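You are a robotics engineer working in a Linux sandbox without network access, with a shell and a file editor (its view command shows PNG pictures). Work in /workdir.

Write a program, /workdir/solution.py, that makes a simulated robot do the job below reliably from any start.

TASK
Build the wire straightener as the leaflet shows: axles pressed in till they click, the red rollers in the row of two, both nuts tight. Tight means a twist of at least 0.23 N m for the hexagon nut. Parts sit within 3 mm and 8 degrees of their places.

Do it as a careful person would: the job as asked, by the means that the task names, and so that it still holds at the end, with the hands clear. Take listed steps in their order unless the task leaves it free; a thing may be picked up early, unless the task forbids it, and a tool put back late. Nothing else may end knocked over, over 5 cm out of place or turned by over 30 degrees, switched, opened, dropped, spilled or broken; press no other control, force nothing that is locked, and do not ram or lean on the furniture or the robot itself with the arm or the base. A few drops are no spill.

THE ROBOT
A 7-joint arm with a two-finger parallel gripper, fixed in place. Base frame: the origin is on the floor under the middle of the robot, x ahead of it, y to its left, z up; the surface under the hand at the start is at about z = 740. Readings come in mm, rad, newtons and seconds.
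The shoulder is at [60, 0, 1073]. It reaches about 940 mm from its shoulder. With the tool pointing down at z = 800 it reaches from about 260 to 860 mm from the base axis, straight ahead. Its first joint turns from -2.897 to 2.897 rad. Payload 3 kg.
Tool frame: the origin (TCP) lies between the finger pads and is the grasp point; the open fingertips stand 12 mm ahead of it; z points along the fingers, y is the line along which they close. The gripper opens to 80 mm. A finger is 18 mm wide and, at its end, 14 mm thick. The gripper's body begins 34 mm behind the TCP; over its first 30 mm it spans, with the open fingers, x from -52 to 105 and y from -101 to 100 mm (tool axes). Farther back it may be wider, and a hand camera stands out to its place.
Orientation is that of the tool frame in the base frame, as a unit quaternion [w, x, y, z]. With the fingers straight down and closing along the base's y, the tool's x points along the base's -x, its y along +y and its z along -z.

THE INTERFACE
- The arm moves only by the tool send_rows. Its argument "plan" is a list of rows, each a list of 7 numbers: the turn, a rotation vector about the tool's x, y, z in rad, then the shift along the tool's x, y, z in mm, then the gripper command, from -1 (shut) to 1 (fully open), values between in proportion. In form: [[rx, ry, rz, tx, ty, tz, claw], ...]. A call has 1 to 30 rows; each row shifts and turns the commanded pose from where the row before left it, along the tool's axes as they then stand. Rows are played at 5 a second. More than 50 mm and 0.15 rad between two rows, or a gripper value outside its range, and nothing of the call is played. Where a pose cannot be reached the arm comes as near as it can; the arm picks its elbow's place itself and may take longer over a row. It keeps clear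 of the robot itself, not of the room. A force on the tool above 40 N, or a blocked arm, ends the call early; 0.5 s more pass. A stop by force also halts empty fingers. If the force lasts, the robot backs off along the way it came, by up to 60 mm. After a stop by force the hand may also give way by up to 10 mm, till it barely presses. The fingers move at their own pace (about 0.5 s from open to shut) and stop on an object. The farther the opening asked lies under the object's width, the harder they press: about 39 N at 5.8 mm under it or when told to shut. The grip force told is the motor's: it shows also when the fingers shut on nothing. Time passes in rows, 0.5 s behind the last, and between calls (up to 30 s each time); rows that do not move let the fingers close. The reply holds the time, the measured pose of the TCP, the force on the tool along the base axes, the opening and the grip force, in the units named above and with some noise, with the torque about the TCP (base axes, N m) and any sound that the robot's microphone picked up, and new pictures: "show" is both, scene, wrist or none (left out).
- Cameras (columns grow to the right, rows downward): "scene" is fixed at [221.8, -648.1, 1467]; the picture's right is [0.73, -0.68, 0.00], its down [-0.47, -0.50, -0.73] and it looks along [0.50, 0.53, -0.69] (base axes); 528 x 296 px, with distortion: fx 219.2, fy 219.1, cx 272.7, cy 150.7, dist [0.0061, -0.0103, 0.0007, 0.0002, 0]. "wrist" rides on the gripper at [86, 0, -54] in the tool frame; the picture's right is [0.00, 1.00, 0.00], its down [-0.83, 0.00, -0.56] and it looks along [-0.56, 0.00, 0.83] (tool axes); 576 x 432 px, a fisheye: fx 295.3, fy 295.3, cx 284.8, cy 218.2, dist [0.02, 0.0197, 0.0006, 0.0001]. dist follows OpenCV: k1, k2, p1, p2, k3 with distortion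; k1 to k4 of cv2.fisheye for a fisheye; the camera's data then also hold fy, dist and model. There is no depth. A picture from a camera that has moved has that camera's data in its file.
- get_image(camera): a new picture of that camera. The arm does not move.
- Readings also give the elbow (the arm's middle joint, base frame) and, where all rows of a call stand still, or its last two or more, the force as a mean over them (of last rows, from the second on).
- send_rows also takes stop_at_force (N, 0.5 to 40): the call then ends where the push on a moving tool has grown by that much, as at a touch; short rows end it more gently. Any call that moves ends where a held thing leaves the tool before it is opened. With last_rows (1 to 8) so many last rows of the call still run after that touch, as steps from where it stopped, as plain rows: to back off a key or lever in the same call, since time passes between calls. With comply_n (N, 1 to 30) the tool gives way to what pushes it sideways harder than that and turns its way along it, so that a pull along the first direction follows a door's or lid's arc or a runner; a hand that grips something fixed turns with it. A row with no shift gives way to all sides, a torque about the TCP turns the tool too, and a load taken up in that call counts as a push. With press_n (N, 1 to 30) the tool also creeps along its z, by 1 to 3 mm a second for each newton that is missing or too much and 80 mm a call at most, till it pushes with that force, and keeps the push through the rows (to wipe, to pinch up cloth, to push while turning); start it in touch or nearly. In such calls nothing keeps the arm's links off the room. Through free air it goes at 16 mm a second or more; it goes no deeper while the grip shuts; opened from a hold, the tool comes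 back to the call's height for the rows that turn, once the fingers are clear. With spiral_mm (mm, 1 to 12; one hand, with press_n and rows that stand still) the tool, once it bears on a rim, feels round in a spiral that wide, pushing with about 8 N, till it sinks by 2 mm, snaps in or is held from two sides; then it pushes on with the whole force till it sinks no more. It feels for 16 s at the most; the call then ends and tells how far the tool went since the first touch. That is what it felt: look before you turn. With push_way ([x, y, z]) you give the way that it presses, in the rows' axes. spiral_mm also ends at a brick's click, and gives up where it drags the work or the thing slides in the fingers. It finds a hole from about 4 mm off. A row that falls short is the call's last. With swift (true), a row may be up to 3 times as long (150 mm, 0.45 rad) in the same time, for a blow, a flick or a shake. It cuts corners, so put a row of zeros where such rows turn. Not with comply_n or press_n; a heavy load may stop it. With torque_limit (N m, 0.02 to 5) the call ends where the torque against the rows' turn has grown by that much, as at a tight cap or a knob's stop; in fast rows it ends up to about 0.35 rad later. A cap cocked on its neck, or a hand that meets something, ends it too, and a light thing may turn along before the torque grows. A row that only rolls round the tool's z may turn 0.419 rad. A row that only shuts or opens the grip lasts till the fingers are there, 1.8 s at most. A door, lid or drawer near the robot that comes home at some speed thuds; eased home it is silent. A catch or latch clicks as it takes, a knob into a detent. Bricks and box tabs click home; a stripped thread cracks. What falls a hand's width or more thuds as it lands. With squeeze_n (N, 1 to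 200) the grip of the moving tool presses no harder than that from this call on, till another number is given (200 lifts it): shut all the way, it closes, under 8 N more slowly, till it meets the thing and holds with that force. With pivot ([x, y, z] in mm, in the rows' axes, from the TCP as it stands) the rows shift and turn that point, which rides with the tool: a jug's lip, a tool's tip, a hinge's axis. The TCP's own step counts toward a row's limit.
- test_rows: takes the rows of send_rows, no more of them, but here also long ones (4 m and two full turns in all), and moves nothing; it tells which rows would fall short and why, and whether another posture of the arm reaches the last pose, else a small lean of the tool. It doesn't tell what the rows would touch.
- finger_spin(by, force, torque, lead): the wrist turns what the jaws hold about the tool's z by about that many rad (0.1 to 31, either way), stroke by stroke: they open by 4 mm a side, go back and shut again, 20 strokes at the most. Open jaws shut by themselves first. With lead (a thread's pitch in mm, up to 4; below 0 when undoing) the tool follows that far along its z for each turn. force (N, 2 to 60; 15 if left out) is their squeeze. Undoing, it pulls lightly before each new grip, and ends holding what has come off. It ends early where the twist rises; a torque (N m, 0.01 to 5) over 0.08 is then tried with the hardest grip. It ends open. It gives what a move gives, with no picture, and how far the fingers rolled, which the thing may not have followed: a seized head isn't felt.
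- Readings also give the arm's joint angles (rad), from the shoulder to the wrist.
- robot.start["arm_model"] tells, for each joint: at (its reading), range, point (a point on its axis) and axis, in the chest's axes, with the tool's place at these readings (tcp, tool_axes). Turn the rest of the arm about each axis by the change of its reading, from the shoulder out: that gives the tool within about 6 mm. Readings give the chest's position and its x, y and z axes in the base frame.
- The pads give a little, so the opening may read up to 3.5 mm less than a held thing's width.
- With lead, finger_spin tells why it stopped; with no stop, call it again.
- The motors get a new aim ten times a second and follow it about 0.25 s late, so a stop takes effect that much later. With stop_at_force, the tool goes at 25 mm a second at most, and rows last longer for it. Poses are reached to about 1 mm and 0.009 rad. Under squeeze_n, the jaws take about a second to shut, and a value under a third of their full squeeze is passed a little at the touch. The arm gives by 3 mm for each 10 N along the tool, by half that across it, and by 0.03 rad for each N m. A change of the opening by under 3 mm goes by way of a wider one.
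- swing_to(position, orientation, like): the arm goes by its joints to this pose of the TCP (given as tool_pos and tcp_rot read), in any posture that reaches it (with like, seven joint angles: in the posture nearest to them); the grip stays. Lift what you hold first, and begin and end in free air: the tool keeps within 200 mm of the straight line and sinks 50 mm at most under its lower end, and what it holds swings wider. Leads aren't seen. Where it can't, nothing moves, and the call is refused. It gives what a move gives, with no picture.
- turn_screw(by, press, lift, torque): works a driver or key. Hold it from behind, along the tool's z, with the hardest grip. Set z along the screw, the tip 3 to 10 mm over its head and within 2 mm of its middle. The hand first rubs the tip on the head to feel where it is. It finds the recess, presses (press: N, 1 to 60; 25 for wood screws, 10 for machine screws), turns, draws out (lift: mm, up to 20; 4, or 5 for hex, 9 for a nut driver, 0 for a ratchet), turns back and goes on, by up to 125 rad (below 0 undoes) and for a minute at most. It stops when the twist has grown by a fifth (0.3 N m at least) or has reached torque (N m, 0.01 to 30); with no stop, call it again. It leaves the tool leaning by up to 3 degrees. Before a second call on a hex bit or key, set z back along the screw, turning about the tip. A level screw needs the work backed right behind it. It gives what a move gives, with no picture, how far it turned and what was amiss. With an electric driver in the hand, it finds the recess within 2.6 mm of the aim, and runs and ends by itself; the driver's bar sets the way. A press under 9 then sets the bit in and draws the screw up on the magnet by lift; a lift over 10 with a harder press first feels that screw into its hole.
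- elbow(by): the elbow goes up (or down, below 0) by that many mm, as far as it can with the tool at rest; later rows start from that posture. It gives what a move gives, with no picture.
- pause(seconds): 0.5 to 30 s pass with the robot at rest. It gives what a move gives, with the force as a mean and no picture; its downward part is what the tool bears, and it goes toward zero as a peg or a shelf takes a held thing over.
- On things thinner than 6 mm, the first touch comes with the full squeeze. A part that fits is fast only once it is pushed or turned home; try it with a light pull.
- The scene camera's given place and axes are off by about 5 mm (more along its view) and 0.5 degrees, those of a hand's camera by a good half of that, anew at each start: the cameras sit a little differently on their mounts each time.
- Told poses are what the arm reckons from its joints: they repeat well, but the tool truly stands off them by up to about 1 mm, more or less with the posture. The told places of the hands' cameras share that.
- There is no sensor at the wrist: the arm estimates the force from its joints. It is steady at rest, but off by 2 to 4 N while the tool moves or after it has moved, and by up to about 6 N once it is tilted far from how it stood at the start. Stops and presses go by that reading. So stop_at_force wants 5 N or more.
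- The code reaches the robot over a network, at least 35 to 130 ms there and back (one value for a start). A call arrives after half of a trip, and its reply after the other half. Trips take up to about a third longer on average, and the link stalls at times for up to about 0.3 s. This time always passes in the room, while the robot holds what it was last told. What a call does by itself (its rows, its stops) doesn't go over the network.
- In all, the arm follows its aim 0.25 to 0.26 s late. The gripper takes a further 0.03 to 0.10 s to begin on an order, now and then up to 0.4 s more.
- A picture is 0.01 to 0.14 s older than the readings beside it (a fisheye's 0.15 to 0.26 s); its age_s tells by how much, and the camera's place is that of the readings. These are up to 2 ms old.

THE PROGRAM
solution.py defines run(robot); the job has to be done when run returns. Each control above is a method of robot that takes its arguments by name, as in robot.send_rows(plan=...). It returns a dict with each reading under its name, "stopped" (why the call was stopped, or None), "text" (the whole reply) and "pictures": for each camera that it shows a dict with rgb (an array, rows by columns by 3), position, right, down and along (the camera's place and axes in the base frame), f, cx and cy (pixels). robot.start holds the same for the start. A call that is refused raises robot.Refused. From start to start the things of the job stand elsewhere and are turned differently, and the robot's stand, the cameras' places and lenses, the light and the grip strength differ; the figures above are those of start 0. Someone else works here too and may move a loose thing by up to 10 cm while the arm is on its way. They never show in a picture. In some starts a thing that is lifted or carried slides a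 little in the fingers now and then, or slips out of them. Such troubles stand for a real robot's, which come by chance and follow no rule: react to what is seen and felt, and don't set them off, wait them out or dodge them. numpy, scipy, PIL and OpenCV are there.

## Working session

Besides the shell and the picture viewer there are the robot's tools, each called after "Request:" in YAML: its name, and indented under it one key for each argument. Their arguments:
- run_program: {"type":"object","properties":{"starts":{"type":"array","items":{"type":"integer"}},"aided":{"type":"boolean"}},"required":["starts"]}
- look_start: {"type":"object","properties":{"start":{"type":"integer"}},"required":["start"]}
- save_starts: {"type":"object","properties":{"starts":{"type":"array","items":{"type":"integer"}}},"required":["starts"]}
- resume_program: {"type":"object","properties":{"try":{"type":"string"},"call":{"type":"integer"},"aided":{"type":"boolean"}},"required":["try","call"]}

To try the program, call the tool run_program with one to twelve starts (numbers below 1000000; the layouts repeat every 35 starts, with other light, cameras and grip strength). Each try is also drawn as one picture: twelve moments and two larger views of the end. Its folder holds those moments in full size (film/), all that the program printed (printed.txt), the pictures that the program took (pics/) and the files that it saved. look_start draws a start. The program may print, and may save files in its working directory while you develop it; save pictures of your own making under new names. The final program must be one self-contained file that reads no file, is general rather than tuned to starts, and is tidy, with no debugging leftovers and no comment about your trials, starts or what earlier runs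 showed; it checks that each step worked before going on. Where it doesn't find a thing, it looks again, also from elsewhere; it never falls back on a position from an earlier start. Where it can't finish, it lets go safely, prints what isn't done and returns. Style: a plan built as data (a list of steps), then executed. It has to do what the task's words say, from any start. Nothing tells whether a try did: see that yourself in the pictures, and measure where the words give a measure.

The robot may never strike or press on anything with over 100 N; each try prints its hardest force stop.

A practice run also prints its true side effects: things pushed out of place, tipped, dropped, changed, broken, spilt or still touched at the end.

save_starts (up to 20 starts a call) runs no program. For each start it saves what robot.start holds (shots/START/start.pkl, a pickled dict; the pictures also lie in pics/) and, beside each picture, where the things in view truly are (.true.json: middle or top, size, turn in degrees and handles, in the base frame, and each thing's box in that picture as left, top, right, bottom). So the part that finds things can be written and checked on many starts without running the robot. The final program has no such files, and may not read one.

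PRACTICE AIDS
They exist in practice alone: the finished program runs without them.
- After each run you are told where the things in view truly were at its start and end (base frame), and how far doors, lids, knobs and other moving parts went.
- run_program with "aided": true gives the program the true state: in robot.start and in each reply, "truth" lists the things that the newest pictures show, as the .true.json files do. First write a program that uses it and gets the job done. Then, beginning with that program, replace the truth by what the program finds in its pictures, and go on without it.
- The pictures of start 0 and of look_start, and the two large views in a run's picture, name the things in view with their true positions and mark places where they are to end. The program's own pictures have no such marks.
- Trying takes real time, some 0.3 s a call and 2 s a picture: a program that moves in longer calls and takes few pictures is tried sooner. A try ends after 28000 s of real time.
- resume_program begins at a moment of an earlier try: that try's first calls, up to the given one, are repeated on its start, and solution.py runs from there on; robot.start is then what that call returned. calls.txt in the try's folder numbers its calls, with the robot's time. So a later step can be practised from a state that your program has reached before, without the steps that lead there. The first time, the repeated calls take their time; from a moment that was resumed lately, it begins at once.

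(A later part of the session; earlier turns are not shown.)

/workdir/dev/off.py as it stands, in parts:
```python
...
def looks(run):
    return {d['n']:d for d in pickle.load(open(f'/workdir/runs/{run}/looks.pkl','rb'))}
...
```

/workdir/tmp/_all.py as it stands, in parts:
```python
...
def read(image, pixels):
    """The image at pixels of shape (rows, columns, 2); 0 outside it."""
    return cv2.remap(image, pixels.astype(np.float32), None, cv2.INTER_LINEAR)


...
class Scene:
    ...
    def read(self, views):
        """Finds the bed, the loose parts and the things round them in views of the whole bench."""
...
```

```bash
cd /workdir; cat src/60_build.py
```

```text
# Building

HOVER, HIGH = 900.0, 1045.0
CALM = 22.0
SIXTH = np.pi / 3


def eye(az, radius, lean):
    """The pose that puts the camera high over the bench at that bearing and distance."""
    pose = Pose(heading(az) * radius + 1130 * UP, az, lean)
    pose = pose.shifted(-pose.R @ [86, 0, -54])
    return pose.shifted(-heading(az) * max(apart(pose.p - 210 * pose.R[:, 2], SHOULDER) - 715, 0))


class Builder:
    def __init__(self, robot):
        self.arm = Arm(robot)
        self.scene = Scene()
        self.surveys = 0

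    @property
    def cruise(self):
        """The height at which the hand, and what it holds, pass over the parts and the studs."""
        hold = self.arm.hold
        if not hold:
            return 920.0
        return STUD_TOP + 22 + (hold.part.foot[2] if hold.straight else 85)

    @property
    def pace(self):
        return CALM if self.arm.hold else 45.0

    def rise(self, z):
        if self.arm.p[2] < z - 2:
            self.arm.go(self.arm.aim.at(z), step=min(self.pace, 30))

    def travel(self, pose):
        """Over the parts to the pose, drawing the hand in where something tall is in the way."""
        arm = self.arm
        self.rise(self.cruise)
        way = [pose.at(max(self.cruise, pose.p[2]))]
        tall = self.scene.fixtures[self.scene.fixtures[:, 2] > STUD_TOP]
        gaps = [clearance(on, 80, tall) for on in [arm.aim, *arm.path(way)]]
        if min(gaps) < min(30, gaps[0] - 3, gaps[-1] - 3):
            radius = min(np.hypot(*arm.p[:2]), np.hypot(*pose.p[:2]), 520)
            way[:0] = [end._replace(p=heading(azimuth(end.p)) * radius + end.p[2] * UP) for end in (arm.aim, way[0])]
        arm.go(*way, pose, step=self.pace)

    def look(self, pose):
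        self.travel(pose)
        return self.arm.look()

    def choose(self, options):
        """The first of the options whose pose the arm can reach from above."""
        for option in options[:24]:
            if self.arm.reaches(option.pose.at(max(self.cruise, option.pose.p[2])), option.pose):
                return option
        return None

    def spot_bed(self):
        """The bed's rough place, seen from the nearest bearing or else from others."""
        self.rise(HIGH)
        for az in sorted(np.arange(-1.5, 1.6, 0.75), key=lambda az: abs(az - azimuth(self.arm.p))):
            ground = Map([self.look(eye(az, 540, 0.45))], heading(az) * 540, 330, 4.0)
            bed, score = ground.slab(ground.share("blue", BED_TOP), BED_SIZE)
            if score > 0.7:
                return bed
        raise Setback("the bed is not to be seen")

    def prepare(self):
        """Finds the bed, corrects the camera's mount on it, and surveys the bench."""
        bed = self.spot_bed()
        az, over = azimuth(bed), at_height(bed, 950)
        self.travel(Pose(at_height(bed, HIGH), az))
        poses = [Pose(over, az), Pose(over, az + 1.5), Pose(over + heading(az) * 50, az, 0.5),
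                 Pose(over - heading(az) * 90 - 20 * UP, az, -0.2), Pose(over, az - 1.5)]
        values, support = calibrate([self.look(pose) for pose in poses], bed)
        if support < 0.65:
            raise Setback("the views of the bed disagree")
        self.scene.bed, self.arm.mount = Frame(*values[:3]), values[3:]
        self.survey()

    def survey(self):
        """Looks over the whole bench, each time from somewhat different places."""
        shift = (0, 1, -1)[self.surveys % 3]
        self.surveys += 1
        az = azimuth(self.scene.bed) + 0.12 * shift
        self.rise(self.cruise)
        self.arm.grip(80)
        inner = 440 + 40 * shift
        poses = [eye(az + by, inner, 0.5) for by in (0, -0.4, -0.8)]
        poses += [eye(az + by, 660, 0.3) for by in (-0.7, -0.35, 0, 0.35, 0.7)]
        poses += [eye(az + by, inner, 0.5) for by in (0.8, 0.4)]
        self.scene.read([self.look(pose) for pose in poses])

    def ways_to_take(self, part, others, least=2.5):
        return ranked(grasps(part), self.scene.around(part, others), least)

    def plan_grasp(self, parts):
        """A part and the way to take it: fallen parts come first, then those that are easiest."""
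        scene = self.scene
        plans = [(part, options) for part in parts for options in [self.ways_to_take(part, scene.loose)] if options]
        for part, options in sorted(plans, key=lambda plan: (scene.in_doubt(plan[0]), plan[0].upright, plan[1][0].cost)):
            option = self.choose(options)
            if option:
                return part, option
        return None

    def plan_clearing(self, parts):
        """A standing part that keeps the hand from one of these, and the way to take it."""
        movable = [part for part in self.scene.loose if part.upright and part.kind in ROUND]
        for part in parts:
            def blockers(option):
                return [other for other in movable
                        if other is not part and clearance(option.pose, option.opening, other.points) < 5]

            options = self.ways_to_take(part, [other for other in self.scene.loose if other not in movable])
            option = self.choose(sorted(options, key=lambda option: option.cost + 60 * len(blockers(option))))
            plan = option and self.plan_grasp(blockers(option))
            if plan:
                return plan
        return None

    def plan_rolling(self, parts):
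        """A fallen part, the way in which it is soonest rolled into reach, and the fingertips' pose on it."""
        scene = self.scene
        ways = [(part, heading(part.place.yaw + side * np.pi / 2)) for part in parts for side in (1, -1)
                if not part.upright]
        for distance in range(15, 160, 15):
            for part, way in list(ways):
                moved, cloud = Part(part.kind, part.foot + distance * way, part.R), scene.around(part, scene.loose)
                if moved.place.covers([part.kind.height - 8, 2 * part.kind.radius], cloud).any():
                    ways = [other for other in ways if other[1] is not way]
                elif ranked(grasps(moved), cloud, least=6):
                    option = self.choose(ranked(touches(part, way), cloud, least=1.5))
                    if option:
                        return part, way, option.pose
        raise Setback(f"no {parts[0].kind.name} is within reach")

    def inspect(self, part, grasp):
        """Looks at the part from two sides, and notes exactly where it is."""
        above = grasp._replace(lean=float(np.clip(grasp.lean, -0.5, 0.3)))
        distance = (max(HOVER, grasp.p[2] + 90) - grasp.p[2]) / np.cos(above.lean)
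        above = above.shifted(-distance * above.R[:, 2])
        asides = [above.shifted(30 * UP + side * above.R[:, 1]) for side in (50, -50)]
        aside = max(asides, key=lambda pose: min(clearance(pose, 80, self.scene.fixtures), 30)
                    - 0.01 * apart(pose.p, self.arm.p))
        views = [self.look(aside)]
        self.arm.go(above)
        views.append(self.arm.look())
        found, support = locate(views, part)
        if support < 0.45:
            self.scene.doubted.append(part)
            raise Setback(f"the {part.kind.name} is not where it seemed to be")
        part.foot, part.R = found.foot, found.R

    def approach(self, pose, part, opening):
        """Brings the fingers down to just over the part."""
        arm = self.arm
        arm.grip(opening)
        above = pose.shifted(max(part.points[:, 2].max() + 14 - lowest(pose), 0) * UP)
        if abs(pose.yaw - arm.yaw) + abs(pose.lean - arm.aim.lean) > 0.3 or apart(pose.p, arm.p) > 15:
            self.travel(pose.at(self.cruise))
        arm.go(pose.at(max(arm.p[2], above.p[2])), above, step=CALM)

    def roll_clear(self, parts):
        """Rolls a fallen part by one stroke of the fingertips towards where the hand can take it."""
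        arm = self.arm
        part, way, pose = self.plan_rolling(parts)
        self.approach(pose, part, 0)
        arm.move(pose.shifted(-4 * UP), step=3, stop_at_force=6)
        arm.go(arm.aim.shifted(-1.5 * UP))
        arm.move(arm.aim.shifted(22 * way), step=2, stop_at_force=15)
        arm.go(arm.aim.shifted(6 * UP), step=2)
        self.rise(self.cruise)
        arm.grip(80)
        part.foot = part.foot + 10 * way
        self.inspect(part, pose)

    def pick(self, part, option):
        """Closes the fingers on the part; False if a close look shows that the hand has no room."""
        arm = self.arm
        self.inspect(part, option.pose)
        plan = self.plan_grasp([part])
        if not plan:
            return False
        _, grasp, opening, hold = plan[1]
        self.approach(grasp, part, opening)
        arm.move(grasp, step=10, stop_at_force=9)
        if arm.p[2] > grasp.p[2] + 2.5:
            self.scene.doubted.append(part)
            raise Setback(f"the hand met something on its way to the {part.kind.name}")
        arm.grip(0)
        if abs(arm.opening - hold.width + 0.3) > 2.2:
            arm.grip(opening)
            self.scene.doubted.append(part)
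            raise Setback(f"the fingers did not close on the {part.kind.name}")
        hold.part.foot += (grasp.p - arm.p) @ grasp.R * [1, 0, 1]
        arm.hold = hold
        self.scene.loose.remove(part)
        return True

    def follow_hold(self, view):
        """Corrects how the part sits in the fingers."""
        arm = self.arm
        if arm.hold.kind is not NUT:
            found, support = fit_held(view, arm.held)
            if support > 0.4:
                arm.hold = Hold(found, arm.p, arm.R)

    def plan_parking(self):
        """A free spot for the held part, from which it is easy to take again, and the pose for it."""
        hold, scene = self.arm.hold, self.scene
        cloud = scene.cloud(scene.loose, PLAN)
        things = cKDTree(cloud[:, :2])
        reach = np.linalg.norm(scene.room - SHOULDER[:2], axis=1)
        worth = np.minimum(things.query(scene.room)[0], 125) - 0.04 * np.linalg.norm(scene.room - self.arm.p[:2], axis=1)
        worth -= np.maximum(np.abs(reach - 550) - 150, 0)
        for spot in scene.room[np.argsort(-worth)[:900:30]]:
            around, options = near(cloud, spot), []
            for yaw in yaws_round(spot, 0, np.pi / 6):
                pose = hold.resting(spot, yaw)
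                part = hold.at(pose.p, pose.R)
                if things.query(part.points[:, :2])[0].min() > 15:
                    again = [Option(0, pose, 0)] if part.upright else ranked(grasps(part), around)
                    options += [Option(option.cost, pose, hold.width + 14) for option in again[:1]]
            option = self.choose(ranked(options, around)[:4])
            if option:
                return spot, option.pose
        raise Setback(f"there is no room to put the {hold.kind.name} down")

    def park(self):
        """Puts the held part down on the bench."""
        arm = self.arm
        self.rise(self.cruise)
        spot, pose = self.plan_parking()
        self.follow_hold(self.look(pose.at(self.cruise)))
        pose = arm.hold.resting(spot, pose.yaw)
        arm.go(pose.at(self.cruise), pose.shifted(15 * UP), step=CALM)
        arm.move(pose.shifted(-5 * UP), step=3, stop_at_force=6)
        part = arm.held
        arm.release(arm.hold.width + 16)
        self.scene.loose.append((Part.standing if part.upright else Part.lying)(part.kind, part.place, TABLE))
        self.rise(self.cruise)

    def seat_options(self, step, period=np.pi / 12):
        """The poses in which the hand can hold the part on its seat."""
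        hold, target = self.arm.hold, self.scene.seated(step)
        offset = 0.0
        if hold.kind is PLATE:
            pose = hold.pose(target.foot, 0.0)
            offset, period = target.place.yaw - hold.at(pose.p, pose.R).place.yaw, 2 * np.pi
        options = [Option(0, hold.pose(target.foot, yaw), hold.width + 12) for yaw in yaws_round(target.foot, offset, period)]
        cloud = near(self.scene.cloud(self.scene.loose), target.foot)
        beside = np.linalg.norm(cloud[:, :2] - target.foot[:2], axis=1) > 13
        return ranked(options, cloud[beside & (cloud[:, 2] > target.floor + 1)], least=0.5)

    def line_up(self, step):
        """Brings the part over its seat and looks at both; returns the tool's pose on the seat."""
        arm, kind = self.arm, step.kind
        option = self.choose(self.seat_options(step))
        if not option:
            raise Setback(f"the hand cannot bring the {kind.name} to its seat")
        view = self.look(option.pose.at(self.cruise))
        self.follow_hold(view)
        if not self.scene.follow_bed([view.without([arm.held])]):
            raise Setback("the bed is no longer where it was")
        if not arm.hold.straight:
            raise Setback(f"the {kind.name} has turned in the fingers")
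        seat = min((option.pose for option in self.seat_options(step)),
                   key=lambda pose: abs(pose.yaw - option.pose.yaw), default=option.pose)
        arm.go(seat.at(self.cruise), step=CALM)
        arm.go(seat.shifted((kind.mouth + 5 - kind.seat) * UP), step=CALM)
        return seat

    def lower(self, end):
        """Lowers the part to the pose by feel, seeking the way in if it stops short; True if it got there."""
        arm = self.arm
        for _ in range(3):
            arm.move(end._replace(p=at_height(arm.aim.p, end.p[2] - 2.5)), step=5, stop_at_force=8)
            if arm.p[2] < end.p[2] + 3:
                return True
            before = arm.p[2]
            arm.press(8, spiral_mm=5)
            if arm.p[2] > before - 2:
                break
        return arm.p[2] < end.p[2] + 3

    def press_home(self):
        """Presses an axle in till it clicks; without a click, a light pull has to show that it is fast."""
        arm = self.arm
        for force in (22, 30):
            arm.press(force)
            if arm.clicked:
                return True
        arm.press(2)
        return not arm.move(arm.aim.shifted(6 * UP), step=1, stop_at_force=6)

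    def mount(self, step):
        arm, kind = self.arm, step.kind
        for _ in range(3):
            seat = self.line_up(step)
            arm.clicked = False
            if not self.lower(seat.shifted(kind.thread * UP)):
                continue
            if kind is NUT:
                self.screw_down(step, seat)
                return
            if kind is not AXLE:
                arm.press(10)
            if self.press_home() if kind is AXLE else abs(arm.p[2] - seat.p[2]) < 3:
                arm.release(arm.hold.width + 12)
                return
        raise Setback(f"the {kind.name} did not go home")

    def swing_room(self, step):
        """The yaws, whole sixths of a turn apart, between which the hand can turn a nut on its stud."""
        arm = self.arm
        clear = np.array([option.pose.yaw for option in self.seat_options(step)])
        first = last = arm.aim.yaw
        for way in (1, -1) * 5:
            yaw = (first if way > 0 else last) + way * SIXTH
            if first - last < 4.5 * SIXTH and np.any(np.abs(clear - yaw) < 0.1) and arm.reaches(arm.aim._replace(yaw=yaw)):
                first, last = max(first, yaw), min(last, yaw)
        return first, min(last, first - SIXTH)

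    def screw_down(self, step, seat):
        """Turns the nut on, stroke by stroke, till its corners force the hardest grip open."""
        arm = self.arm
        stud, flats = arm.p, arm.opening
        first, last = self.swing_room(step)
        turned, forced = 0.0, 0

        def take_anew():
            arm.release(28)
            arm.roll(first - arm.aim.yaw)
            arm.grip(0)
            arm.move(arm.aim._replace(p=at_height(stud, seat.p[2] + max(NUT.thread - turned * PITCH / (2 * np.pi), 0.5))))

        while forced < 2:
            turned += first - last
            if turned > 85:
                raise Setback("the nut does not get tight")
            take_anew()
            openings = []
            for angle in (last - first + SIXTH / 2, -SIXTH / 2):
                arm.roll(angle)
                openings.append(arm.opening)
            forced = forced + 1 if max(openings) > flats + 0.8 else 0
        take_anew()
        self.tighten(flats)
        arm.release(28)

    def tighten(self, flats):
        """Turns on slowly, and lingers where the corners begin to lift the fingers: the twist is greatest there."""
        arm = self.arm
        for _ in range(15):
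            before = arm.opening
            arm.roll(-SIXTH / 15)
            if before < arm.opening < flats + 1.5:
                arm.rest(25)

    def make_room(self):
        """Moves those parts aside that the build would shut in."""
        for _ in range(6):
            parts = [part for part in self.scene.loose if self.scene.shut_in(part)]
            plan = self.plan_grasp(parts) or self.plan_clearing(parts)
            if not plan:
                return
            if self.pick(*plan):
                self.park()

    def carry_out(self, step):
        """Takes a part, if need be freeing it or setting it or others down on the way, and fits it."""
        for _ in range(20):
            parts = [part for part in self.scene.loose if part.kind is step.kind]
            if not parts:
                raise Setback(f"no {step.kind.name} is to be seen")
            plan = self.plan_grasp(parts) or self.plan_clearing(parts)
            if not plan:
                self.roll_clear(parts)
            elif self.pick(*plan):
                if self.arm.hold.kind is step.kind and self.arm.hold.straight:
                    self.mount(step)
                    self.scene.done.append(step)
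                    return
                self.park()
        raise Setback(f"no good hold was found on the {step.kind.name}")

    def recover(self):
        """Frees the hand and looks round; a part that was lost over its seat may have dropped onto it."""
        if self.scene.bed is None:
            return
        seated = self.scene.seated(PLAN[len(self.scene.done)])
        if self.arm.hold:
            self.park()
        elif apart(self.arm.p, seated.foot) < 15:
            self.scene.loose.append(Part(seated.kind, seated.foot + seated.kind.thread * UP, seated.R))
        self.survey()

    def attempt(self, action, tries=8):
        """Does the action, taking stock anew after each setback."""
        for count in range(tries):
            try:
                if count:
                    self.recover()
                return action()
            except Setback as setback:
                print(f"Setback: {setback}")
        raise Setback("too many setbacks")

    def withdraw(self):
        """Puts down what the hand still holds, and takes the hand clear."""
        try:
            if self.arm.hold:
                self.park()
            self.rise(self.cruise)
            self.travel(eye(azimuth(self.arm.p), 440, 0.5))
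        except Setback as setback:
            print(f"The hand could not withdraw: {setback}")


def run(robot):
    builder = Builder(robot)
    try:
        builder.attempt(builder.prepare, tries=3)
        builder.attempt(builder.make_room)
        for step in PLAN:
            builder.attempt(partial(builder.carry_out, step))
    except Setback:
        print("Not done:", ", ".join(step.kind.name for step in PLAN[len(builder.scene.done):]))
    builder.withdraw()
```

```bash
cd /workdir; cat dev/hook.py dev/drop.py dev/off.py tmp/lg.py tmp/v.py tmp/sv.py tmp/ed.py
```

```text
# ---- dev hook
import sys as _sys, pickle as _pk, time as _time
_L = open('log.txt', 'w'); _LOOKS = []; _N = [0]; _PRE = []; _TRUTH = {}
def _log(*a):
    print(*a, file=_L, flush=True)
def _f(x):
    if isinstance(x, Pose): return f'Pose({np.round(x.p,1).tolist()},{x.yaw:.2f},{x.lean:.2f})'
    if isinstance(x, Frame): return f'({x.x:.1f},{x.y:.1f},{np.degrees(x.yaw):.1f})'
    if isinstance(x, Part): return f'{x.kind.name}@{_f(x.place)}' + (f'z{x.floor:.0f}' if abs(x.floor-742) > 3 else '') + ('' if x.axis[2] > 0.999 else f'ax{x.axis[2]:.3f}')
    if isinstance(x, Kind): return x.name
    if isinstance(x, View): return f'V{getattr(x,"n",0)}'
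    if isinstance(x, Hold): return f'Hold({x.kind.name},{_f(x.part.foot)},{x.slant:.3f})'
    if isinstance(x, (list, tuple)): return '[' + ' '.join(map(_f, x[:22])) + ']'
    if isinstance(x, np.ndarray): return str(np.round(x, 2).tolist()) if x.size < 12 else 'arr'
    if isinstance(x, float): return f'{x:.2f}'
    if callable(x) or isinstance(x, (Builder, Scene, Map, Arm)): return ''
    return str(x)[:60]
class _Spy:
    def __init__(s, r): s._r = r; s.start = r.start; s.Refused = r.Refused
    def __getattr__(s, name):
        def call(**k):
            _N[0] += 1
            for h in _PRE: h(name, k)
            r = getattr(s._r, name)(**k)
            if r.get('truth') and k.get('show'): _TRUTH[_N[0]] = r['truth']
            who = []; f = _sys._getframe(1)
            while f and len(who) < 3:
                if f.f_code.co_name not in ('w', 'move', 'rest', 'go', '_send', '<genexpr>', '_look', '<listcomp>'): who.append(f.f_code.co_name)
                f = f.f_back
            s.who = '<'.join(who)
            if name == 'test_rows':
                if 'would fall short' in r: _log(f'  #{_N[0]} test', r['text'][:110])
                return r
            t = [l for l in r['text'].split('\n') if not l.startswith(('joint', 'elbow', 'chest', 'tcp_rot', 'stops so', 'time_s', 'tool_pos', 'wrist_force', 'moment', 'opening', 'finger_force', 'picture', 'mean force'))]
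            o = {a: b for a, b in k.items() if a not in ('plan', 'show', 'push_way')}
            _log(f'  #{_N[0]} t{r.get("time_s")} {s.who} n{len(k.get("plan",[]))} {o or ""} p{_f(np.array(r["tool_pos"]))} F{_f(np.array(r["wrist_force"]))} Mz{r["moment"][2]} o{r["opening"]} g{r["finger_force"]}', ' ; '.join(t)[:260])
            if 'crack' in r['text']: print('CRACK', _N[0])
            return r
        return call
def _spy(owner, name, after=None):
    get = (lambda: owner[name]) if isinstance(owner, dict) else (lambda: getattr(owner, name))
    old = get()
    def w(*a, **k):
        t = _time.process_time()
        r = old(*a, **k)
        t = _time.process_time() - t
        _log(name, _f(a), '->', _f(r), after(*a) if after else '', f'cpu{t:.1f}' if t > 1 else '')
        return r
    if isinstance(owner, dict): owner[name] = w
    else: setattr(owner, name, w)
_old_look = Arm.look
def _pp(q): return (q.kind.name, q.foot.copy(), q.R.copy())
def _look(self, *a):
    v = _old_look(self, *a); v.n = _N[0]
    b = _B[0]
    _LOOKS.append(dict(n=v.n, who=self.robot.who, p=v.tool_p, R=v.tool_R, opening=v.opening, mount=self.mount, bed=b.scene.bed and tuple(b.scene.bed), done=len(b.scene.done), truth=_TRUTH.pop(v.n, None),
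                       held=self.hold and _pp(self.held), parts=[_pp(q) for q in b.scene.loose], doubted=[_pp(q) for q in b.scene.doubted], fixtures=b.scene.fixtures if 'survey' not in self.robot.who else None))
    _pk.dump(_LOOKS, open('looks.pkl', 'wb'))
    return v
Arm.look = _look
_B = [None]
_old_init = Builder.__init__
def _init(self, robot): _B[0] = self; _old_init(self, _Spy(robot))
Builder.__init__ = _init
for _n in ('fit_standing', 'calibrate', 'fit_held', 'fit_lying', 'fit_bed'):
    if _n in globals(): _spy(globals(), _n)
for _n in ('plan_grasp', 'plan_clearing', 'plan_parking', 'plan_rolling', 'line_up', 'spot_bed', 'park', 'carry_out', 'press_home', 'lower'):
    if hasattr(Builder, _n): _spy(Builder, _n)
_spy(Builder, 'pick', lambda s, *a: _f(s.arm.hold))
_spy(Scene, 'read', lambda s, *a: _f(s.loose) + _f(s.bed))
_spy(Map, 'peaks'); _spy(Map, 'match')
_old_sb = Setback.__init__
def _sb(self, *a): _log('SETBACK', *a); print('#', _N[0], end=' '); _old_sb(self, *a)
Setback.__init__ = _sb


# ---- dev: let go on purpose during the carry
_rng = np.random.default_rng(int(_time.time()) % 1000); _DROPPED = set(); _CHANCE = {'axle': .5, 'bronze liner': .4, 'spacer tube': .6, 'red roller': .4, 'silver roller': .3, 'top plate': .5, 'nut': .6}
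def _drop(name, k):
    b = _B[0]
    if name != 'send_rows' or not b.arm.hold or len(b.scene.done) in _DROPPED: return
    f = _sys._getframe(); names = []
    while f: names.append(f.f_code.co_name); f = f.f_back
    if 'line_up' not in names or 'travel' not in names or 'rise' in names or len(k['plan']) < 8: return
    _DROPPED.add(len(b.scene.done))
    if _rng.random() > _CHANCE[b.arm.hold.kind.name]: return
    at = int(_rng.integers(0, 7))
    wide = (b.arm.hold.width + 8) / 40 - 1
    k['plan'] = k['plan'][:at] + [r[:6] + [wide] for r in k['plan'][at:at + 2]] + [[0.0] * 6 + [wide]] * 4 + [[0.0] * 6 + [-1.0]] * 6
    _log('DROP', b.arm.hold.kind.name, at); print('DROP', b.arm.hold.kind.name, end=' ')
_PRE.append(_drop)

def run(robot):
    builder = Builder(robot)
    builder.attempt(builder.prepare, tries=3)
    builder.attempt(builder.make_room)
    for step in PLAN:
        try:
            builder.attempt(partial(builder.carry_out, step), tries=4)
        except Setback:
            print('SKIP', step.kind.name)
            if builder.arm.hold: builder.park()
            builder.scene.done.append(step)
            if len(builder.scene.done) < 20: builder.survey()
    builder.withdraw()
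import glob, json, sys, os, time, pickle
import numpy as np, cv2
_src=''.join(open(f).read()+'\n\n' for f in sorted(glob.glob('/workdir/src/*.py')))
open('/workdir/tmp/_all.py','w').write(_src)
exec(compile(_src,'/workdir/tmp/_all.py','exec'),globals())
np.set_printoptions(precision=2,suppress=True,linewidth=160)
CAM_R=np.array([[0,1,0],[-.829,0,-.559],[-.559,0,.829]]).T
def load(f,mount=np.zeros(6),opening=80):
    d=json.load(open(f[:-4]+'.json')); d['rgb']=cv2.imread(f)[...,::-1].copy()
    R=np.array([d['right'],d['down'],d['along']]).T@CAM_R.T
    v=View(d,np.array(d['position'])-R@[86,0,-54],R,opening,mount); v.name=f
    return v
def views_of(run,mount=np.zeros(6)):
    return [load(f,mount) for f in sorted(glob.glob(f'/workdir/runs/{run}/pics/*_wrist.png'))]
def truth(s):
    s%=35;T={}
    for c in ('scene','wrist'):
        for t in json.load(open(f'/workdir/shots/{s}/pics/000_{c}.true.json'))['things']: T[(t['name'],*t['centre'])]=t
    return list(T.values())
def save(name,ims,cols=2,scale=1):
    ims=[np.clip(i,0,255).astype(np.uint8) for i in ims]
    ims=[np.dstack([i]*3) if i.ndim==2 else i for i in ims]
    h=max(i.shape[0] for i in ims);w=max(i.shape[1] for i in ims)
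    ims=[cv2.copyMakeBorder(i,0,h-i.shape[0]+2,0,w-i.shape[1]+2,0) for i in ims]
    while len(ims)%cols: ims.append(ims[0]*0)
    im=np.vstack([np.hstack(ims[i:i+cols]) for i in range(0,len(ims),cols)])
    if scale!=1: im=cv2.resize(im,None,fx=scale,fy=scale,interpolation=cv2.INTER_CUBIC if scale>1 else cv2.INTER_AREA)
    cv2.imwrite(name,im[...,::-1])
KINDS={k.name:k for k in (AXLE,LINER,SPACER,RED,SILVER,PLATE,NUT)}
def looks(run):
    return {d['n']:d for d in pickle.load(open(f'/workdir/runs/{run}/looks.pkl','rb'))}
def V(run,n,L={}):
    if run not in L: L[run]=looks(run)
    d=L[run][n]; f=sorted(glob.glob(f'/workdir/runs/{run}/pics/*_wrist.png'),key=lambda s:int(os.path.basename(s).split('_')[0]))[1+list(L[run]).index(n)]
    j=json.load(open(f[:-4]+'.json')); j['rgb']=cv2.imread(f)[...,::-1].copy()
    m=d['mount'] if np.any(d['mount']) else list(L[run].values())[-1]['mount']
    v=View(j,d['p'],d['R'],d['opening'],m); v.d=d; v.n=n
    return v
def draw(view,outline=(),centre=None,half=60,sc=3,col=(0,255,0),label=None,gain=1.0):
    """crop round a 3D point (or whole picture), with outline dots"""
    if centre is None: o=np.zeros(2); size=(576,432)
    else: o=np.round(view.project(np.array(centre,float)))-half; size=(2*half,2*half)
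    A=np.array([[sc,0,(-o[0]+.5)*sc-.5],[0,sc,(-o[1]+.5)*sc-.5]])
    im=np.clip(cv2.warpAffine(view.rgb,A,(int(size[0]*sc),int(size[1]*sc)),flags=cv2.INTER_CUBIC)*gain,0,255).astype(np.uint8)
    for l,*_ in outline:
        for p in view.project(l): cv2.circle(im,tuple(np.round(A@[*p,1]).astype(int).tolist()),1 if sc>2 else 0,col,-1)
    cv2.putText(im,label or str(getattr(view,'n','')),(4,14),0,.5,(255,255,0))
    return im
def part_of(t): return Part(KINDS[t[0]],t[1].copy(),t[2].copy())
class FakeArm:
    hold=None; p=np.array([400,200,1000.])
    def reaches(s,*a): return True
def state(run,n):
    """a builder with the scene as it was at look n"""
    L=looks(run); d=L[n]; sc=Scene(); sc.bed=Frame(*d['bed']); sc.done=PLAN[:d['done']]
    sc.loose=[part_of(t) for t in d['parts']]; sc.doubted=[part_of(t) for t in d['doubted']]
    sc.fixtures=[L[k]['fixtures'] for k in L if k<=n and L[k]['fixtures'] is not None][-1]
    B=Builder.__new__(Builder); B.scene=sc; B.arm=FakeArm(); return B
import sys,re
# lg.py run from to [filter]
run=sys.argv[1];a=int(sys.argv[2]);b=int(sys.argv[3]);pat=sys.argv[4] if len(sys.argv)>4 else None
n=0
for l in open(f'/workdir/runs/{run}/log.txt'):
    m=re.match(r'\s+#(\d+)',l)
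    if m: n=int(m[1])
    if not a<=n<=b: continue
    if pat:
        if not re.search(pat,l): continue
    elif re.search(r'survey|^peaks|^match|look<_look|travel<|rise<(?!.*stopped)',l): continue
    l=re.sub(r'<\w+<\w+','',l); l=l.replace("the commanded pose now lies on the row's line, as far along as the tool got",'').replace('; the commanded pose is now the measured one','').replace('stop_at_force','saf')
    l=re.sub(r"(plan_grasp|plan_clearing|plan_rolling) .* -> ",r"\1 ",l); l=re.sub(r"^read .*?(\S+ \S*@\S*ax0).*",r"read \1",l)
    print(l.strip()[:210])
exec(open('/workdir/dev/off.py').read())
# v.py run:n[:x,y,z[:half]] ...
ims=[]
for a in sys.argv[1:]:
    q=a.split(':'); v=V(q[0],int(q[1]))
    if len(q)>2:
        h=int(q[3]) if len(q)>3 else 60
        ims.append(draw(v,(),[float(x) for x in q[2].split(',')],h,200/h,gain=1.2))
    else: ims.append(draw(v,sc=1,gain=1.2))
save('tmp/a.png',ims,min(len(ims),3 if len(ims)!=4 else 2))
# sv.py run first_call_of_survey [done]  -> re-read a survey offline
exec(open('/workdir/tmp/t9.py').read().split("if __name__")[0])
_nl=Scene._note_likeliest
def nl(s,views,guesses,least):
    R=sorted([(locate(views,p),sc) for p,sc in guesses if s.missing(p.kind)>0],key=lambda r:-r[0].support**2*r[1])
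    if R: print('   ',R[0][0].found.kind.name,least,' '.join(f"{'S' if f.found.upright else 'L'}({f.found.middle[0]:.0f},{f.found.middle[1]:.0f},{f.found.floor:.0f}){sc:.2f}*{f.support:.2f}" for f,sc in R[:7]))
    _nl(s,views,guesses,least)
Scene._note_likeliest=nl
def resurvey(r,a,done=None):
    L=looks(r); ns=[n for n in L if n>=a][:10]; Vs=[V(r,n) for n in ns]; d=L[ns[0]]
    n0=[n for n in L if L[n]['bed']][:10]
    sc=Scene(); sc.bed=Frame(*L[n0[0]]['bed']); sc.read([V(r,n) for n in n0])
    sc.loose=[part_of(t) for t in d.get('parts',[])]; sc.bed=Frame(*d['bed'])
    sc.done=PLAN[:d['done'] if done is None else done]
    t0=time.time(); sc.read(Vs)
    print(r,a,len(sc.done),round(time.time()-t0,1),'missing',{k.name:sc.missing(k) for k in KINDS.values() if sc.missing(k)})
    return sc,Vs
if __name__=='__main__':
    ims=[]
    for a in sys.argv[1:]:
        q=a.split(':'); sc,Vs=resurvey(q[0],*map(int,q[1:])); ims.append(show(sc,Vs))
    save('tmp/a.png',ims,min(2,len(ims)))
def sub(f,a,b):
    f='/workdir/src/'+f; s=open(f).read(); assert s.count(a)==1,(f,a,s.count(a)); open(f,'w').write(s.replace(a,b))
def cut(f,a,b,new):
    f='/workdir/src/'+f; s=open(f).read(); i=s.index(a); j=s.index(b,i) if b else len(s); open(f,'w').write(s[:i]+new+s[j:])
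```

```bash
cd /workdir; python3 tmp/lg.py 022_start3 60 345 'DROP|SETBACK|fit_lying|fit_standing|^read|plan_' | cut -c1-200 | head -120
```

```text
fit_standing [[V65 V63 V71] axle@(583.0,201.9,0.0)] -> [axle@(583.3,200.2,0.0) 0.90]
fit_standing [[V65 V71 V63] axle@(585.0,241.9,0.0)] -> [axle@(585.2,242.0,0.0) 0.71]
fit_standing [[V65 V71 V67] axle@(587.0,325.9,0.0)] -> [axle@(589.3,325.8,0.0) 0.71]
fit_standing [[V65 V71 V63] axle@(587.0,283.9,0.0)] -> [axle@(587.0,284.0,0.0) 0.67]
fit_standing [[V65 V67 V71] axle@(577.0,353.9,0.0)] -> [axle@(575.6,347.6,0.0) 0.27]
fit_standing [[V65 V71 V63] axle@(583.0,261.9,0.0)] -> [axle@(581.7,260.2,0.0) 0.24]
fit_standing [[V65 V63 V67] axle@(583.0,175.9,0.0)] -> [axle@(582.5,176.8,0.0) 0.22]
fit_standing [[V65 V67 V71] axle@(597.0,359.9,0.0)] -> [axle@(598.2,358.3,0.0) 0.20]
fit_standing [[V65 V71 V67] axle@(589.6,325.5,0.0)] -> [axle@(589.3,325.8,0.0) 0.70]
fit_standing [[V65 V71 V63] axle@(587.3,283.5,0.0)] -> [axle@(587.0,284.1,0.0) 0.67]
fit_standing [[V65 V63 V67] axle@(583.4,199.2,0.0)] -> [axle@(583.3,200.2,0.0) 0.86]
fit_standing [[V65 V71 V63] axle@(585.3,241.3,0.0)] -> [axle@(585.2,242.0,0.0) 0.71]
fit_standing [[V57 V55 V53] axle@(337.0,-362.1,0.0)] -> [axle@(337.7,-362.3,0.0) 0.24]
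fit_standing [[V57 V55 V53] axle@(357.0,-222.1,0.0)] -> [axle@(353.7,-223.0,0.0) 0.46]
fit_standing [[V55 V57 V53] axle@(367.0,-178.1,0.0)] -> [axle@(370.2,-179.0,0.0) 0.39]
fit_standing [[V57 V55 V53] axle@(281.0,-280.1,0.0)] -> [axle@(281.0,-281.1,0.0) 0.11]
fit_lying [[V65 V63 V71] axle@(695.0,313.9,126.1)ax0.000] -> [axle@(697.9,315.8,126.2)ax0.000 0.51]
fit_lying [[V55 V61 V59] axle@(503.0,-162.1,0.0)ax0.000] -> [axle@(511.9,-163.5,0.1)ax0.000 0.36]
fit_lying [[V55 V53 V57] axle@(453.0,-110.1,91.7)z758ax0.000] -> [axle@(460.1,-108.3,90.7)z758ax0.000 0.36]
fit_lying [[V53 V55 V71] axle@(453.0,41.9,91.7)z758ax0.000] -> [axle@(448.3,54.5,90.7)z758ax0.000 0.38]
fit_standing [[V65 V71 V63] axle@(571.0,235.9,0.0)z770] -> [axle@(570.4,240.7,0.0)z770 0.26]
fit_standing [[V65 V71 V63] axle@(573.0,273.9,0.0)z770] -> [axle@(570.7,278.8,0.0)z770 0.26]
fit_standing [[V65 V71 V67] axle@(573.0,307.9,0.0)z770] -> [axle@(573.6,309.5,0.0)z770 0.33]
fit_standing [[V65 V63 V67] axle@(593.0,211.9,0.0)z770] -> [axle@(594.4,208.8,0.0)z770 0.45]
fit_lying [[V65 V71 V63] axle@(569.0,229.9,85.9)z770ax0.000] -> [axle@(568.7,229.7,88.0)z764ax-0.015 0.58]
fit_lying [[V65 V63 V71] axle@(601.0,231.9,85.9)z770ax0.000] -> [axle@(600.6,228.1,86.2)z762ax0.163 0.50]
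read axle@(587.0,284.0,0.0) axle@(697.9,315.8,126.2)ax0
plan_grasp [axle@(589.3,325.8,0.0) [7.41 Pose([589.3, 325.8, 826.0],1.05,0.00) 30.00 Hold(axle,[0.0, 0.0, 82.0],-0.000)]]  cpu1.4
fit_standing [[V76 V74] axle@(589.3,325.8,0.0)] -> [axle@(589.9,325.9,0.0) 0.79]
plan_grasp [axle@(589.9,325.9,0.0) [7.41 Pose([589.9, 325.9, 826.0],1.05,0.00) 30.00 Hold(axle,[0.0, 0.0, 82.0],-0.000)]]
plan_grasp [axle@(587.0,284.0,0.0) [7.50 Pose([587.0, 284.0, 826.0],1.05,0.00) 30.00 Hold(axle,[0.0, 0.0, 82.0],-0.000)]]  cpu1.4
fit_standing [[V96 V94] axle@(587.0,284.0,0.0)] -> [axle@(587.1,284.5,0.0) 0.87]
plan_grasp [axle@(587.1,284.5,0.0) [7.50 Pose([587.1, 284.5, 826.0],1.05,0.00) 30.00 Hold(axle,[0.0, 0.0, 82.0],-0.000)]]
DROP axle 6
SETBACK the axle slipped out of the fingers
fit_standing [[V122 V120 V126] axle@(585.0,241.9,0.0)] -> [axle@(584.8,241.8,0.0) 0.74]
fit_standing [[V120 V122 V126] axle@(581.0,199.9,0.0)] -> [axle@(583.0,200.2,0.0) 0.79]
fit_standing [[V122 V120] axle@(567.0,357.9,0.0)] -> [axle@(568.1,358.2,0.0) 0.21]
fit_standing [[V122 V120 V108] axle@(567.0,335.9,0.0)] -> [axle@(563.3,337.6,0.0) 0.25]
fit_standing [[V122 V120 V108] axle@(589.0,327.9,0.0)] -> [axle@(587.5,326.4,0.0) 0.23]
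fit_standing [[V122 V120 V118] axle@(587.0,299.9,0.0)] -> [axle@(587.6,301.9,0.0) 0.27]
fit_standing [[V122 V120 V108] axle@(565.0,279.9,0.0)] -> [axle@(563.2,281.4,0.0) 0.18]
fit_standing [[V120 V122 V118] axle@(607.0,241.9,0.0)] -> [axle@(599.0,244.1,0.0) 0.21]
fit_standing [[V120 V122 V126] axle@(583.3,200.2,0.0)] -> [axle@(583.0,200.2,0.0) 0.82]
fit_standing [[V122 V120 V126] axle@(585.2,242.0,0.0)] -> [axle@(584.8,241.8,0.0) 0.76]
fit_lying [[V122 V120 V118] axle@(697.9,315.8,126.2)ax0.000] -> [axle@(696.1,314.1,133.0)z724ax0.232 0.64]
fit_standing [[V122] axle@(573.0,577.9,0.0)] -> [axle@(572.5,574.6,0.0) 0.46]
fit_standing [[V122 V120 V108] axle@(663.0,311.9,0.0)] -> [axle@(662.5,312.5,0.0) 0.44]
fit_standing [[V122] axle@(349.0,581.9,0.0)] -> [axle@(349.7,581.6,0.0) 0.45]
fit_standing [[V120 V118 V126] axle@(601.0,63.9,0.0)] -> [axle@(600.1,61.6,0.0) 0.50]
fit_lying [[V122 V120 V118] axle@(695.0,313.9,126.1)ax0.000] -> [axle@(693.7,316.6,121.2)ax0.000 0.50]
fit_lying [[V120 V118 V126] axle@(589.0,69.9,91.7)ax0.000] -> [axle@(593.1,70.3,93.8)ax0.000 0.59]
fit_standing [[V120 V126 V122] axle@(577.0,137.9,0.0)z758] -> [axle@(578.7,139.3,0.0)z758 0.43]
fit_lying [[V108 V126 V110] axle@(451.0,-14.1,91.7)z758ax0.000] -> [axle@(447.1,-11.1,90.0)z758ax0.000 0.34]
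fit_lying [[V120 V126 V118] axle@(577.0,111.9,108.9)z758ax0.000] -> [axle@(579.0,115.5,95.6)z758ax0.000 0.37]
fit_standing [[V122 V120] axle@(565.0,355.9,0.0)z770] -> [axle@(565.4,356.4,0.0)z770 0.16]
fit_standing [[V122 V120] axle@(565.0,337.9,0.0)z770] -> [axle@(566.2,339.4,0.0)z770 0.15]
fit_standing [[V122 V120 V108] axle@(563.0,305.9,0.0)z770] -> [axle@(558.8,304.2,0.0)z770 0.24]
fit_standing [[V120 V122 V118] axle@(605.0,193.9,0.0)z770] -> [axle@(603.9,194.0,0.0)z770 0.25]
fit_lying [[V120 V122 V126] axle@(569.0,229.9,85.9)z770ax0.000] -> [axle@(570.3,225.7,90.6)z752ax0.133 0.48]
fit_lying [[V122 V120 V124] axle@(575.0,337.9,85.9)z770ax0.000] -> [axle@(572.1,340.8,86.5)z759ax-0.057 0.44]
read axle@(584.8,241.8,0.0) axle@(593.1,70.3,93.8)ax0
plan_grasp [axle@(600.1,61.6,0.0) [6.84 Pose([600.1, 61.6, 822.0],0.00,0.00) 30.00 Hold(axle,[0.0, 0.0, 82.0],-0.000)]]  cpu1.6
fit_standing [[V131 V129] axle@(600.1,61.6,0.0)] -> [axle@(603.5,61.0,0.0) 0.16]
SETBACK the axle is not where it seemed to be
fit_standing [[V147 V149 V153] axle@(583.0,241.9,0.0)] -> [axle@(585.3,242.0,0.0) 0.69]
fit_standing [[V147 V153 V149] axle@(581.0,199.9,0.0)] -> [axle@(583.3,199.4,0.0) 0.68]
fit_standing [[V147 V153 V149] axle@(601.0,209.9,0.0)] -> [axle@(607.5,209.5,0.0) 0.28]
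fit_standing [[V147 V149 V153] axle@(605.0,299.9,0.0)] -> [axle@(604.1,300.5,0.0) 0.29]
fit_standing [[V147 V149 V153] axle@(603.0,267.9,0.0)] -> [axle@(602.8,271.3,0.0) 0.23]
fit_standing [[V147 V149 V153] axle@(603.0,237.9,0.0)] -> [axle@(600.9,236.8,0.0) 0.27]
fit_standing [[V147 V149 V153] axle@(583.0,261.9,0.0)] -> [axle@(579.4,253.6,0.0) 0.33]
fit_standing [[V147 V149 V153] axle@(583.0,311.9,0.0)] -> [axle@(589.0,310.7,0.0) 0.23]
fit_standing [[V147 V153 V149] axle@(583.0,200.2,0.0)] -> [axle@(583.3,199.4,0.0) 0.69]
fit_standing [[V147 V149 V153] axle@(584.8,241.8,0.0)] -> [axle@(585.3,242.0,0.0) 0.68]
fit_lying [[V145 V147 V135] axle@(593.1,70.3,93.8)ax0.000] -> [axle@(586.1,70.1,87.2)ax0.000 0.55]
fit_standing [[V145 V147 V135] axle@(600.1,61.6,0.0)] -> [axle@(602.4,63.7,0.0) 0.39]
fit_standing [[V137 V139 V135] axle@(359.0,-188.1,0.0)] -> [axle@(360.9,-188.2,0.0) 0.52]
fit_standing [[V149 V153] axle@(283.0,535.9,0.0)] -> [axle@(281.0,540.2,0.0) 0.62]
fit_standing [[V145 V143 V135] axle@(669.0,-22.1,0.0)] -> [axle@(671.2,-23.1,0.0) 0.31]
fit_standing [[V149 V153] axle@(339.0,569.9,0.0)] -> [axle@(340.0,572.8,0.0) 0.28]
fit_lying [[V147 V149 V145] axle@(695.0,313.9,126.1)ax0.000] -> [axle@(693.7,313.4,126.1)ax0.000 0.74]
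fit_lying [[V145 V147 V135] axle@(591.0,69.9,91.7)ax0.000] -> [axle@(593.4,70.5,96.1)ax0.000 0.52]
fit_standing [[V145 V135 V147] axle@(547.0,79.9,0.0)z758] -> [axle@(546.5,76.3,0.0)z758 0.42]
fit_standing [[V147 V153 V145] axle@(537.0,127.9,0.0)z758] -> [axle@(538.2,127.8,0.0)z758 0.31]
fit_lying [[V135 V153 V137] axle@(451.0,35.9,91.7)z758ax0.000] -> [axle@(447.7,49.3,90.3)z758ax0.000 0.35]
fit_lying [[V135 V137 V153] axle@(451.0,-90.1,91.7)z758ax0.000] -> [axle@(447.8,-80.4,90.4)z758ax0.000 0.34]
fit_standing [[V147 V153 V145] axle@(601.0,193.9,0.0)z770] -> [axle@(596.4,192.9,0.0)z770 0.35]
fit_standing [[V147 V153 V149] axle@(581.0,219.9,0.0)z770] -> [axle@(574.5,219.2,0.0)z770 0.29]
fit_standing [[V147 V149 V153] axle@(605.0,265.9,0.0)z770] -> [axle@(603.0,264.0,0.0)z770 0.32]
fit_standing [[V147 V153 V149] axle@(603.0,223.9,0.0)z770] -> [axle@(605.7,223.8,0.0)z770 0.24]
fit_lying [[V147 V153 V149] axle@(601.0,227.9,85.9)z770ax0.000] -> [axle@(598.6,227.7,85.2)z770ax0.000 0.37]
fit_lying [[V147 V153 V149] axle@(569.0,229.9,85.9)z770ax0.000] -> [axle@(569.0,227.5,88.2)z756ax0.084 0.49]
read axle@(583.3,199.4,0.0) axle@(693.7,313.4,126.1)ax0
plan_grasp [axle@(281.0,540.2,0.0) [6.86 Pose([281.0, 540.2, 822.0],1.31,0.00) 30.00 Hold(axle,[0.0, 0.0, 82.0],-0.000)]]  cpu1.4
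fit_standing [[V158 V156] axle@(281.0,540.2,0.0)] -> [axle@(282.2,536.9,0.0) 0.26]
SETBACK the axle is not where it seemed to be
fit_standing [[V174 V172 V176] axle@(583.0,199.9,0.0)] -> [axle@(583.3,200.2,0.0) 0.86]
fit_standing [[V174 V180 V172] axle@(583.0,241.9,0.0)] -> [axle@(585.1,242.1,0.0) 0.77]
fit_standing [[V174 V180 V176] axle@(599.0,319.9,0.0)] -> [axle@(602.6,319.6,0.0) 0.29]
fit_standing [[V174 V180 V172] axle@(597.0,263.9,0.0)] -> [axle@(591.5,262.5,0.0) 0.15]
fit_standing [[V174 V180 V172] axle@(597.0,285.9,0.0)] -> [axle@(596.4,284.4,0.0) 0.17]
fit_standing [[V174 V176 V180] axle@(577.0,353.9,0.0)] -> [axle@(572.8,354.0,0.0) 0.25]
fit_standing [[V174 V172 V176] axle@(607.0,183.9,0.0)] -> [axle@(605.8,181.9,0.0) 0.32]
fit_standing [[V174 V180 V176] axle@(573.0,289.9,0.0)] -> [axle@(576.1,291.4,0.0) 0.29]
fit_standing [[V174 V180 V172] axle@(585.3,242.0,0.0)] -> [axle@(585.1,242.1,0.0) 0.79]
fit_standing [[V174 V172 V176] axle@(583.3,199.4,0.0)] -> [axle@(583.3,200.2,0.0) 0.85]
fit_lying [[V174 V172 V180] axle@(693.7,313.4,126.1)ax0.000] -> [axle@(696.3,314.8,123.6)ax0.000 0.57]
fit_standing [[V176 V180] axle@(281.0,540.2,0.0)] -> [axle@(278.3,541.3,0.0) 0.38]
fit_standing [[V166 V164 V162] axle@(337.0,-362.1,0.0)] -> [axle@(337.7,-364.1,0.0) 0.24]
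fit_standing [[V166 V164 V162] axle@(357.0,-222.1,0.0)] -> [axle@(353.8,-223.6,0.0) 0.49]
fit_standing [[V176 V180] axle@(287.0,549.9,0.0)] -> [axle@(284.0,552.9,0.0) 0.40]
fit_standing [[V166 V164 V162] axle@(281.0,-280.1,0.0)] -> [axle@(280.9,-281.0,0.0) 0.12]
fit_lying [[V174 V172 V180] axle@(695.0,313.9,126.1)ax0.000] -> [axle@(696.3,313.8,130.5)ax0.000 0.57]
fit_lying [[V172 V162 V174] axle@(589.0,71.9,97.4)ax0.000] -> [axle@(586.3,70.1,99.8)ax0.000 0.61]
fit_standing [[V162 V172 V174] axle@(559.0,63.9,0.0)z758] -> [axle@(558.9,69.5,0.0)z758 0.39]
fit_lying [[V164 V162 V166] axle@(453.0,-110.1,91.7)z758ax0.000] -> [axle@(460.0,-107.6,90.8)z733ax-0.210 0.51]
fit_lying [[V162 V164 V180] axle@(453.0,45.9,91.7)z758ax0.000] -> [axle@(448.3,49.8,90.1)z758ax0.000 0.35]
fit_standing [[V174 V180 V172] axle@(571.0,235.9,0.0)z770] -> [axle@(570.7,240.9,0.0)z770 0.29]
fit_standing [[V174 V172 V176] axle@(593.0,211.9,0.0)z770] -> [axle@(591.3,210.0,0.0)z770 0.39]Exception ignored on flushing sys.stdout:
BrokenPipeError: [Errno 32] Broken pipe
```

```bash
cd /workdir; rm -f tmp/a.png; python3 - <<'P'
exec(open('/workdir/dev/off.py').read())
r='022_start3'; L=looks(r)
for n,d in L.items():
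    if 'inspect' in d['who'] and 120<n<720:
        tr=[t for t in (d['truth'] or []) if 'axle' in t['name']]
        print(n,d['done'],np.round(d['p']),[ (np.round(t['centre']).tolist()) for t in tr if t['centre'][2]<760])
P
python3 tmp/lg.py 022_start3 100 720 'DROP|SETBACK|plan_roll|plan_clear|stopped' | cut -c1-200; python3 tmp/v.py 022_start3:120 022_start3:240 022_start3:267 022_start3:294
```

```text
129 1 [600. 111. 942.] [[696.0, 312.0, 746.0]]
131 1 [600.  62. 912.] [[696.0, 312.0, 746.0]]
156 1 [330. 527. 942.] [[696.0, 312.0, 746.0]]
158 1 [281. 540. 912.] [[696.0, 312.0, 746.0]]
183 1 [542. 268. 946.] [[696.0, 312.0, 746.0]]
185 1 [585. 242. 916.] [[696.0, 312.0, 746.0]]
203 2 [597. 152. 946.] [[696.0, 312.0, 746.0]]
205 2 [584. 200. 916.] [[696.0, 312.0, 746.0]]
238 2 [637. 355. 942.] [[696.0, 312.0, 746.0]]
240 2 [662. 311. 912.] [[696.0, 312.0, 746.0]]
265 2 [ 385. -144.  942.] [[696.0, 312.0, 746.0]]
267 2 [ 361. -188.  912.] [[696.0, 312.0, 746.0]]
292 2 [632.  86. 942.] [[696.0, 312.0, 746.0]]
294 2 [632.  36. 912.] [[696.0, 312.0, 746.0]]
340 3 [559. 150. 960.] [[696.0, 312.0, 746.0]]
342 3 [572. 101. 930.] [[696.0, 312.0, 746.0]]
369 3 [685. 313. 929.] [[696.0, 312.0, 746.0]]
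371 3 [685. 363. 899.] [[696.0, 312.0, 746.0]]
411 3 [612. 329. 929.] [[690.0, 308.0, 746.0]]
413 3 [644. 368. 900.] [[690.0, 308.0, 746.0]]
466 3 [339. 494. 927.] [[405.0, 495.0, 746.0]]
468 3 [344. 462. 900.] [[405.0, 495.0, 746.0]]
524 3 [351. 443. 942.] []
526 3 [387. 408. 912.] []
600 3 [381. 420. 942.] []
602 3 [338. 445. 912.] []
DROP axle 6
SETBACK the axle slipped out of the fingers
SETBACK the axle is not where it seemed to be
SETBACK the axle is not where it seemed to be
DROP axle 3
SETBACK the axle slipped out of the fingers
SETBACK the axle is not where it seemed to be
SETBACK the axle is not where it seemed to be
SETBACK the axle is not where it seemed to be
SETBACK too many setbacks
plan_clearing None  cpu2.3
SETBACK no axle is within reach
SETBACK the axle is not where it seemed to be
plan_clearing [bronze liner@(685.0,363.9,0.0) [7.46 Pose([685.0, 363.9, 800.0],0.00,0.00) 38.00 Hold(bronze liner,[0.0, 0.0, 60.0],-0.000)]]  cpu1.1
#403 t783.6 park n7 {'saf': 6} p[379.8, -527.3, 799.6] F[-0.5, -1.1, 0.5] Mz0.04 o20.9 g30.5 stopped in row 7: the force on the tool changed by as much as was asked;
#458 t834.2 park n7 {'saf': 6} p[368.2, 475.5, 755.2] F[0.3, -2.7, -0.9] Mz0.19 o11.0 g29.4 stopped in row 7: the force on the tool changed by as much as was asked;
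#519 t871.7 park n7 {'saf': 6} p[379.0, 403.5, 813.8] F[-1.3, -3.7, -0.7] Mz0.18 o11.3 g30.5 stopped in row 7: the force on the tool changed by as much as was asked;
#549 t915.3 lower n4 {'saf': 8} p[485.3, 30.4, 833.2] F[1.7, -1.5, -0.7] Mz0.11 o11.5 g29.7 stopped in row 4: the force on the tool changed by as much as was asked;
#550 t922.1 press n6 {'press_n': 8, 'spiral_mm': 5} p[489.1, 31.3, 819.9] F[2.0, -1.9, -0.1] Mz0.09 o11.5 g30.1 the tool went since the first touch: [3.7, 0.8, -13.0] ; stopped in row 6: it sank and b
#562 t939.0 lower n4 {'saf': 8} p[484.2, 30.7, 827.3] F[1.0, -1.0, -0.4] Mz0.01 o11.5 g30.8 stopped in row 4: the force on the tool changed by as much as was asked;
#563 t945.4 press n6 {'press_n': 8, 'spiral_mm': 5} p[488.7, 30.6, 814.1] F[0.7, -1.9, -0.5] Mz0.0 o11.5 g30.7 the tool went since the first touch: [4.2, 0.7, -13.1] ; stopped in row 6: it sank and be
SETBACK the axle did not go home
#574 t966.8 park n7 {'saf': 6} p[340.0, 447.0, 805.8] F[0.7, -1.9, -0.4] Mz0.05 o11.5 g30.1 stopped in row 7: the force on the tool changed by as much as was asked;
#625 t1063.0 lower n4 {'saf': 8} p[484.3, 30.2, 832.8] F[0.3, 0.7, 0.0] Mz0.11 o11.5 g29.5 stopped in row 4: the force on the tool changed by as much as was asked;
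#626 t1069.6 press n6 {'press_n': 8, 'spiral_mm': 5} p[488.8, 30.7, 819.9] F[0.9, -2.0, -0.4] Mz-0.08 o11.5 g30.1 the tool went since the first touch: [4.2, 0.4, -13.0] ; stopped in row 6: it sank and
#638 t1086.2 lower n4 {'saf': 8} p[484.4, 29.5, 827.4] F[0.8, -1.2, -0.2] Mz-0.01 o11.5 g30.4 stopped in row 4: the force on the tool changed by as much as was asked;
#639 t1092.9 press n6 {'press_n': 8, 'spiral_mm': 5} p[486.0, 31.5, 814.5] F[-0.8, -1.2, -1.5] Mz-0.07 o11.5 g30.1 the tool went since the first touch: [1.2, 2.0, -13.0] ; stopped in row 6: it sank an
#644 t1100.6 press_home n7 {'saf': 6} p[486.7, 31.5, 811.1] F[3.2, 1.2, -1.4] Mz-0.08 o11.5 g29.8 stopped in row 4: the force on the tool changed by as much as was asked;
plan_clearing None  cpu1.2
SETBACK no axle is within reach
plan_clearing None  cpu1.3
SETBACK no axle is within reach
plan_clearing None
SETBACK no axle is within reach
plan_clearing None  cpu1.3
SETBACK no axle is within reach
SETBACK too many setbacks
```

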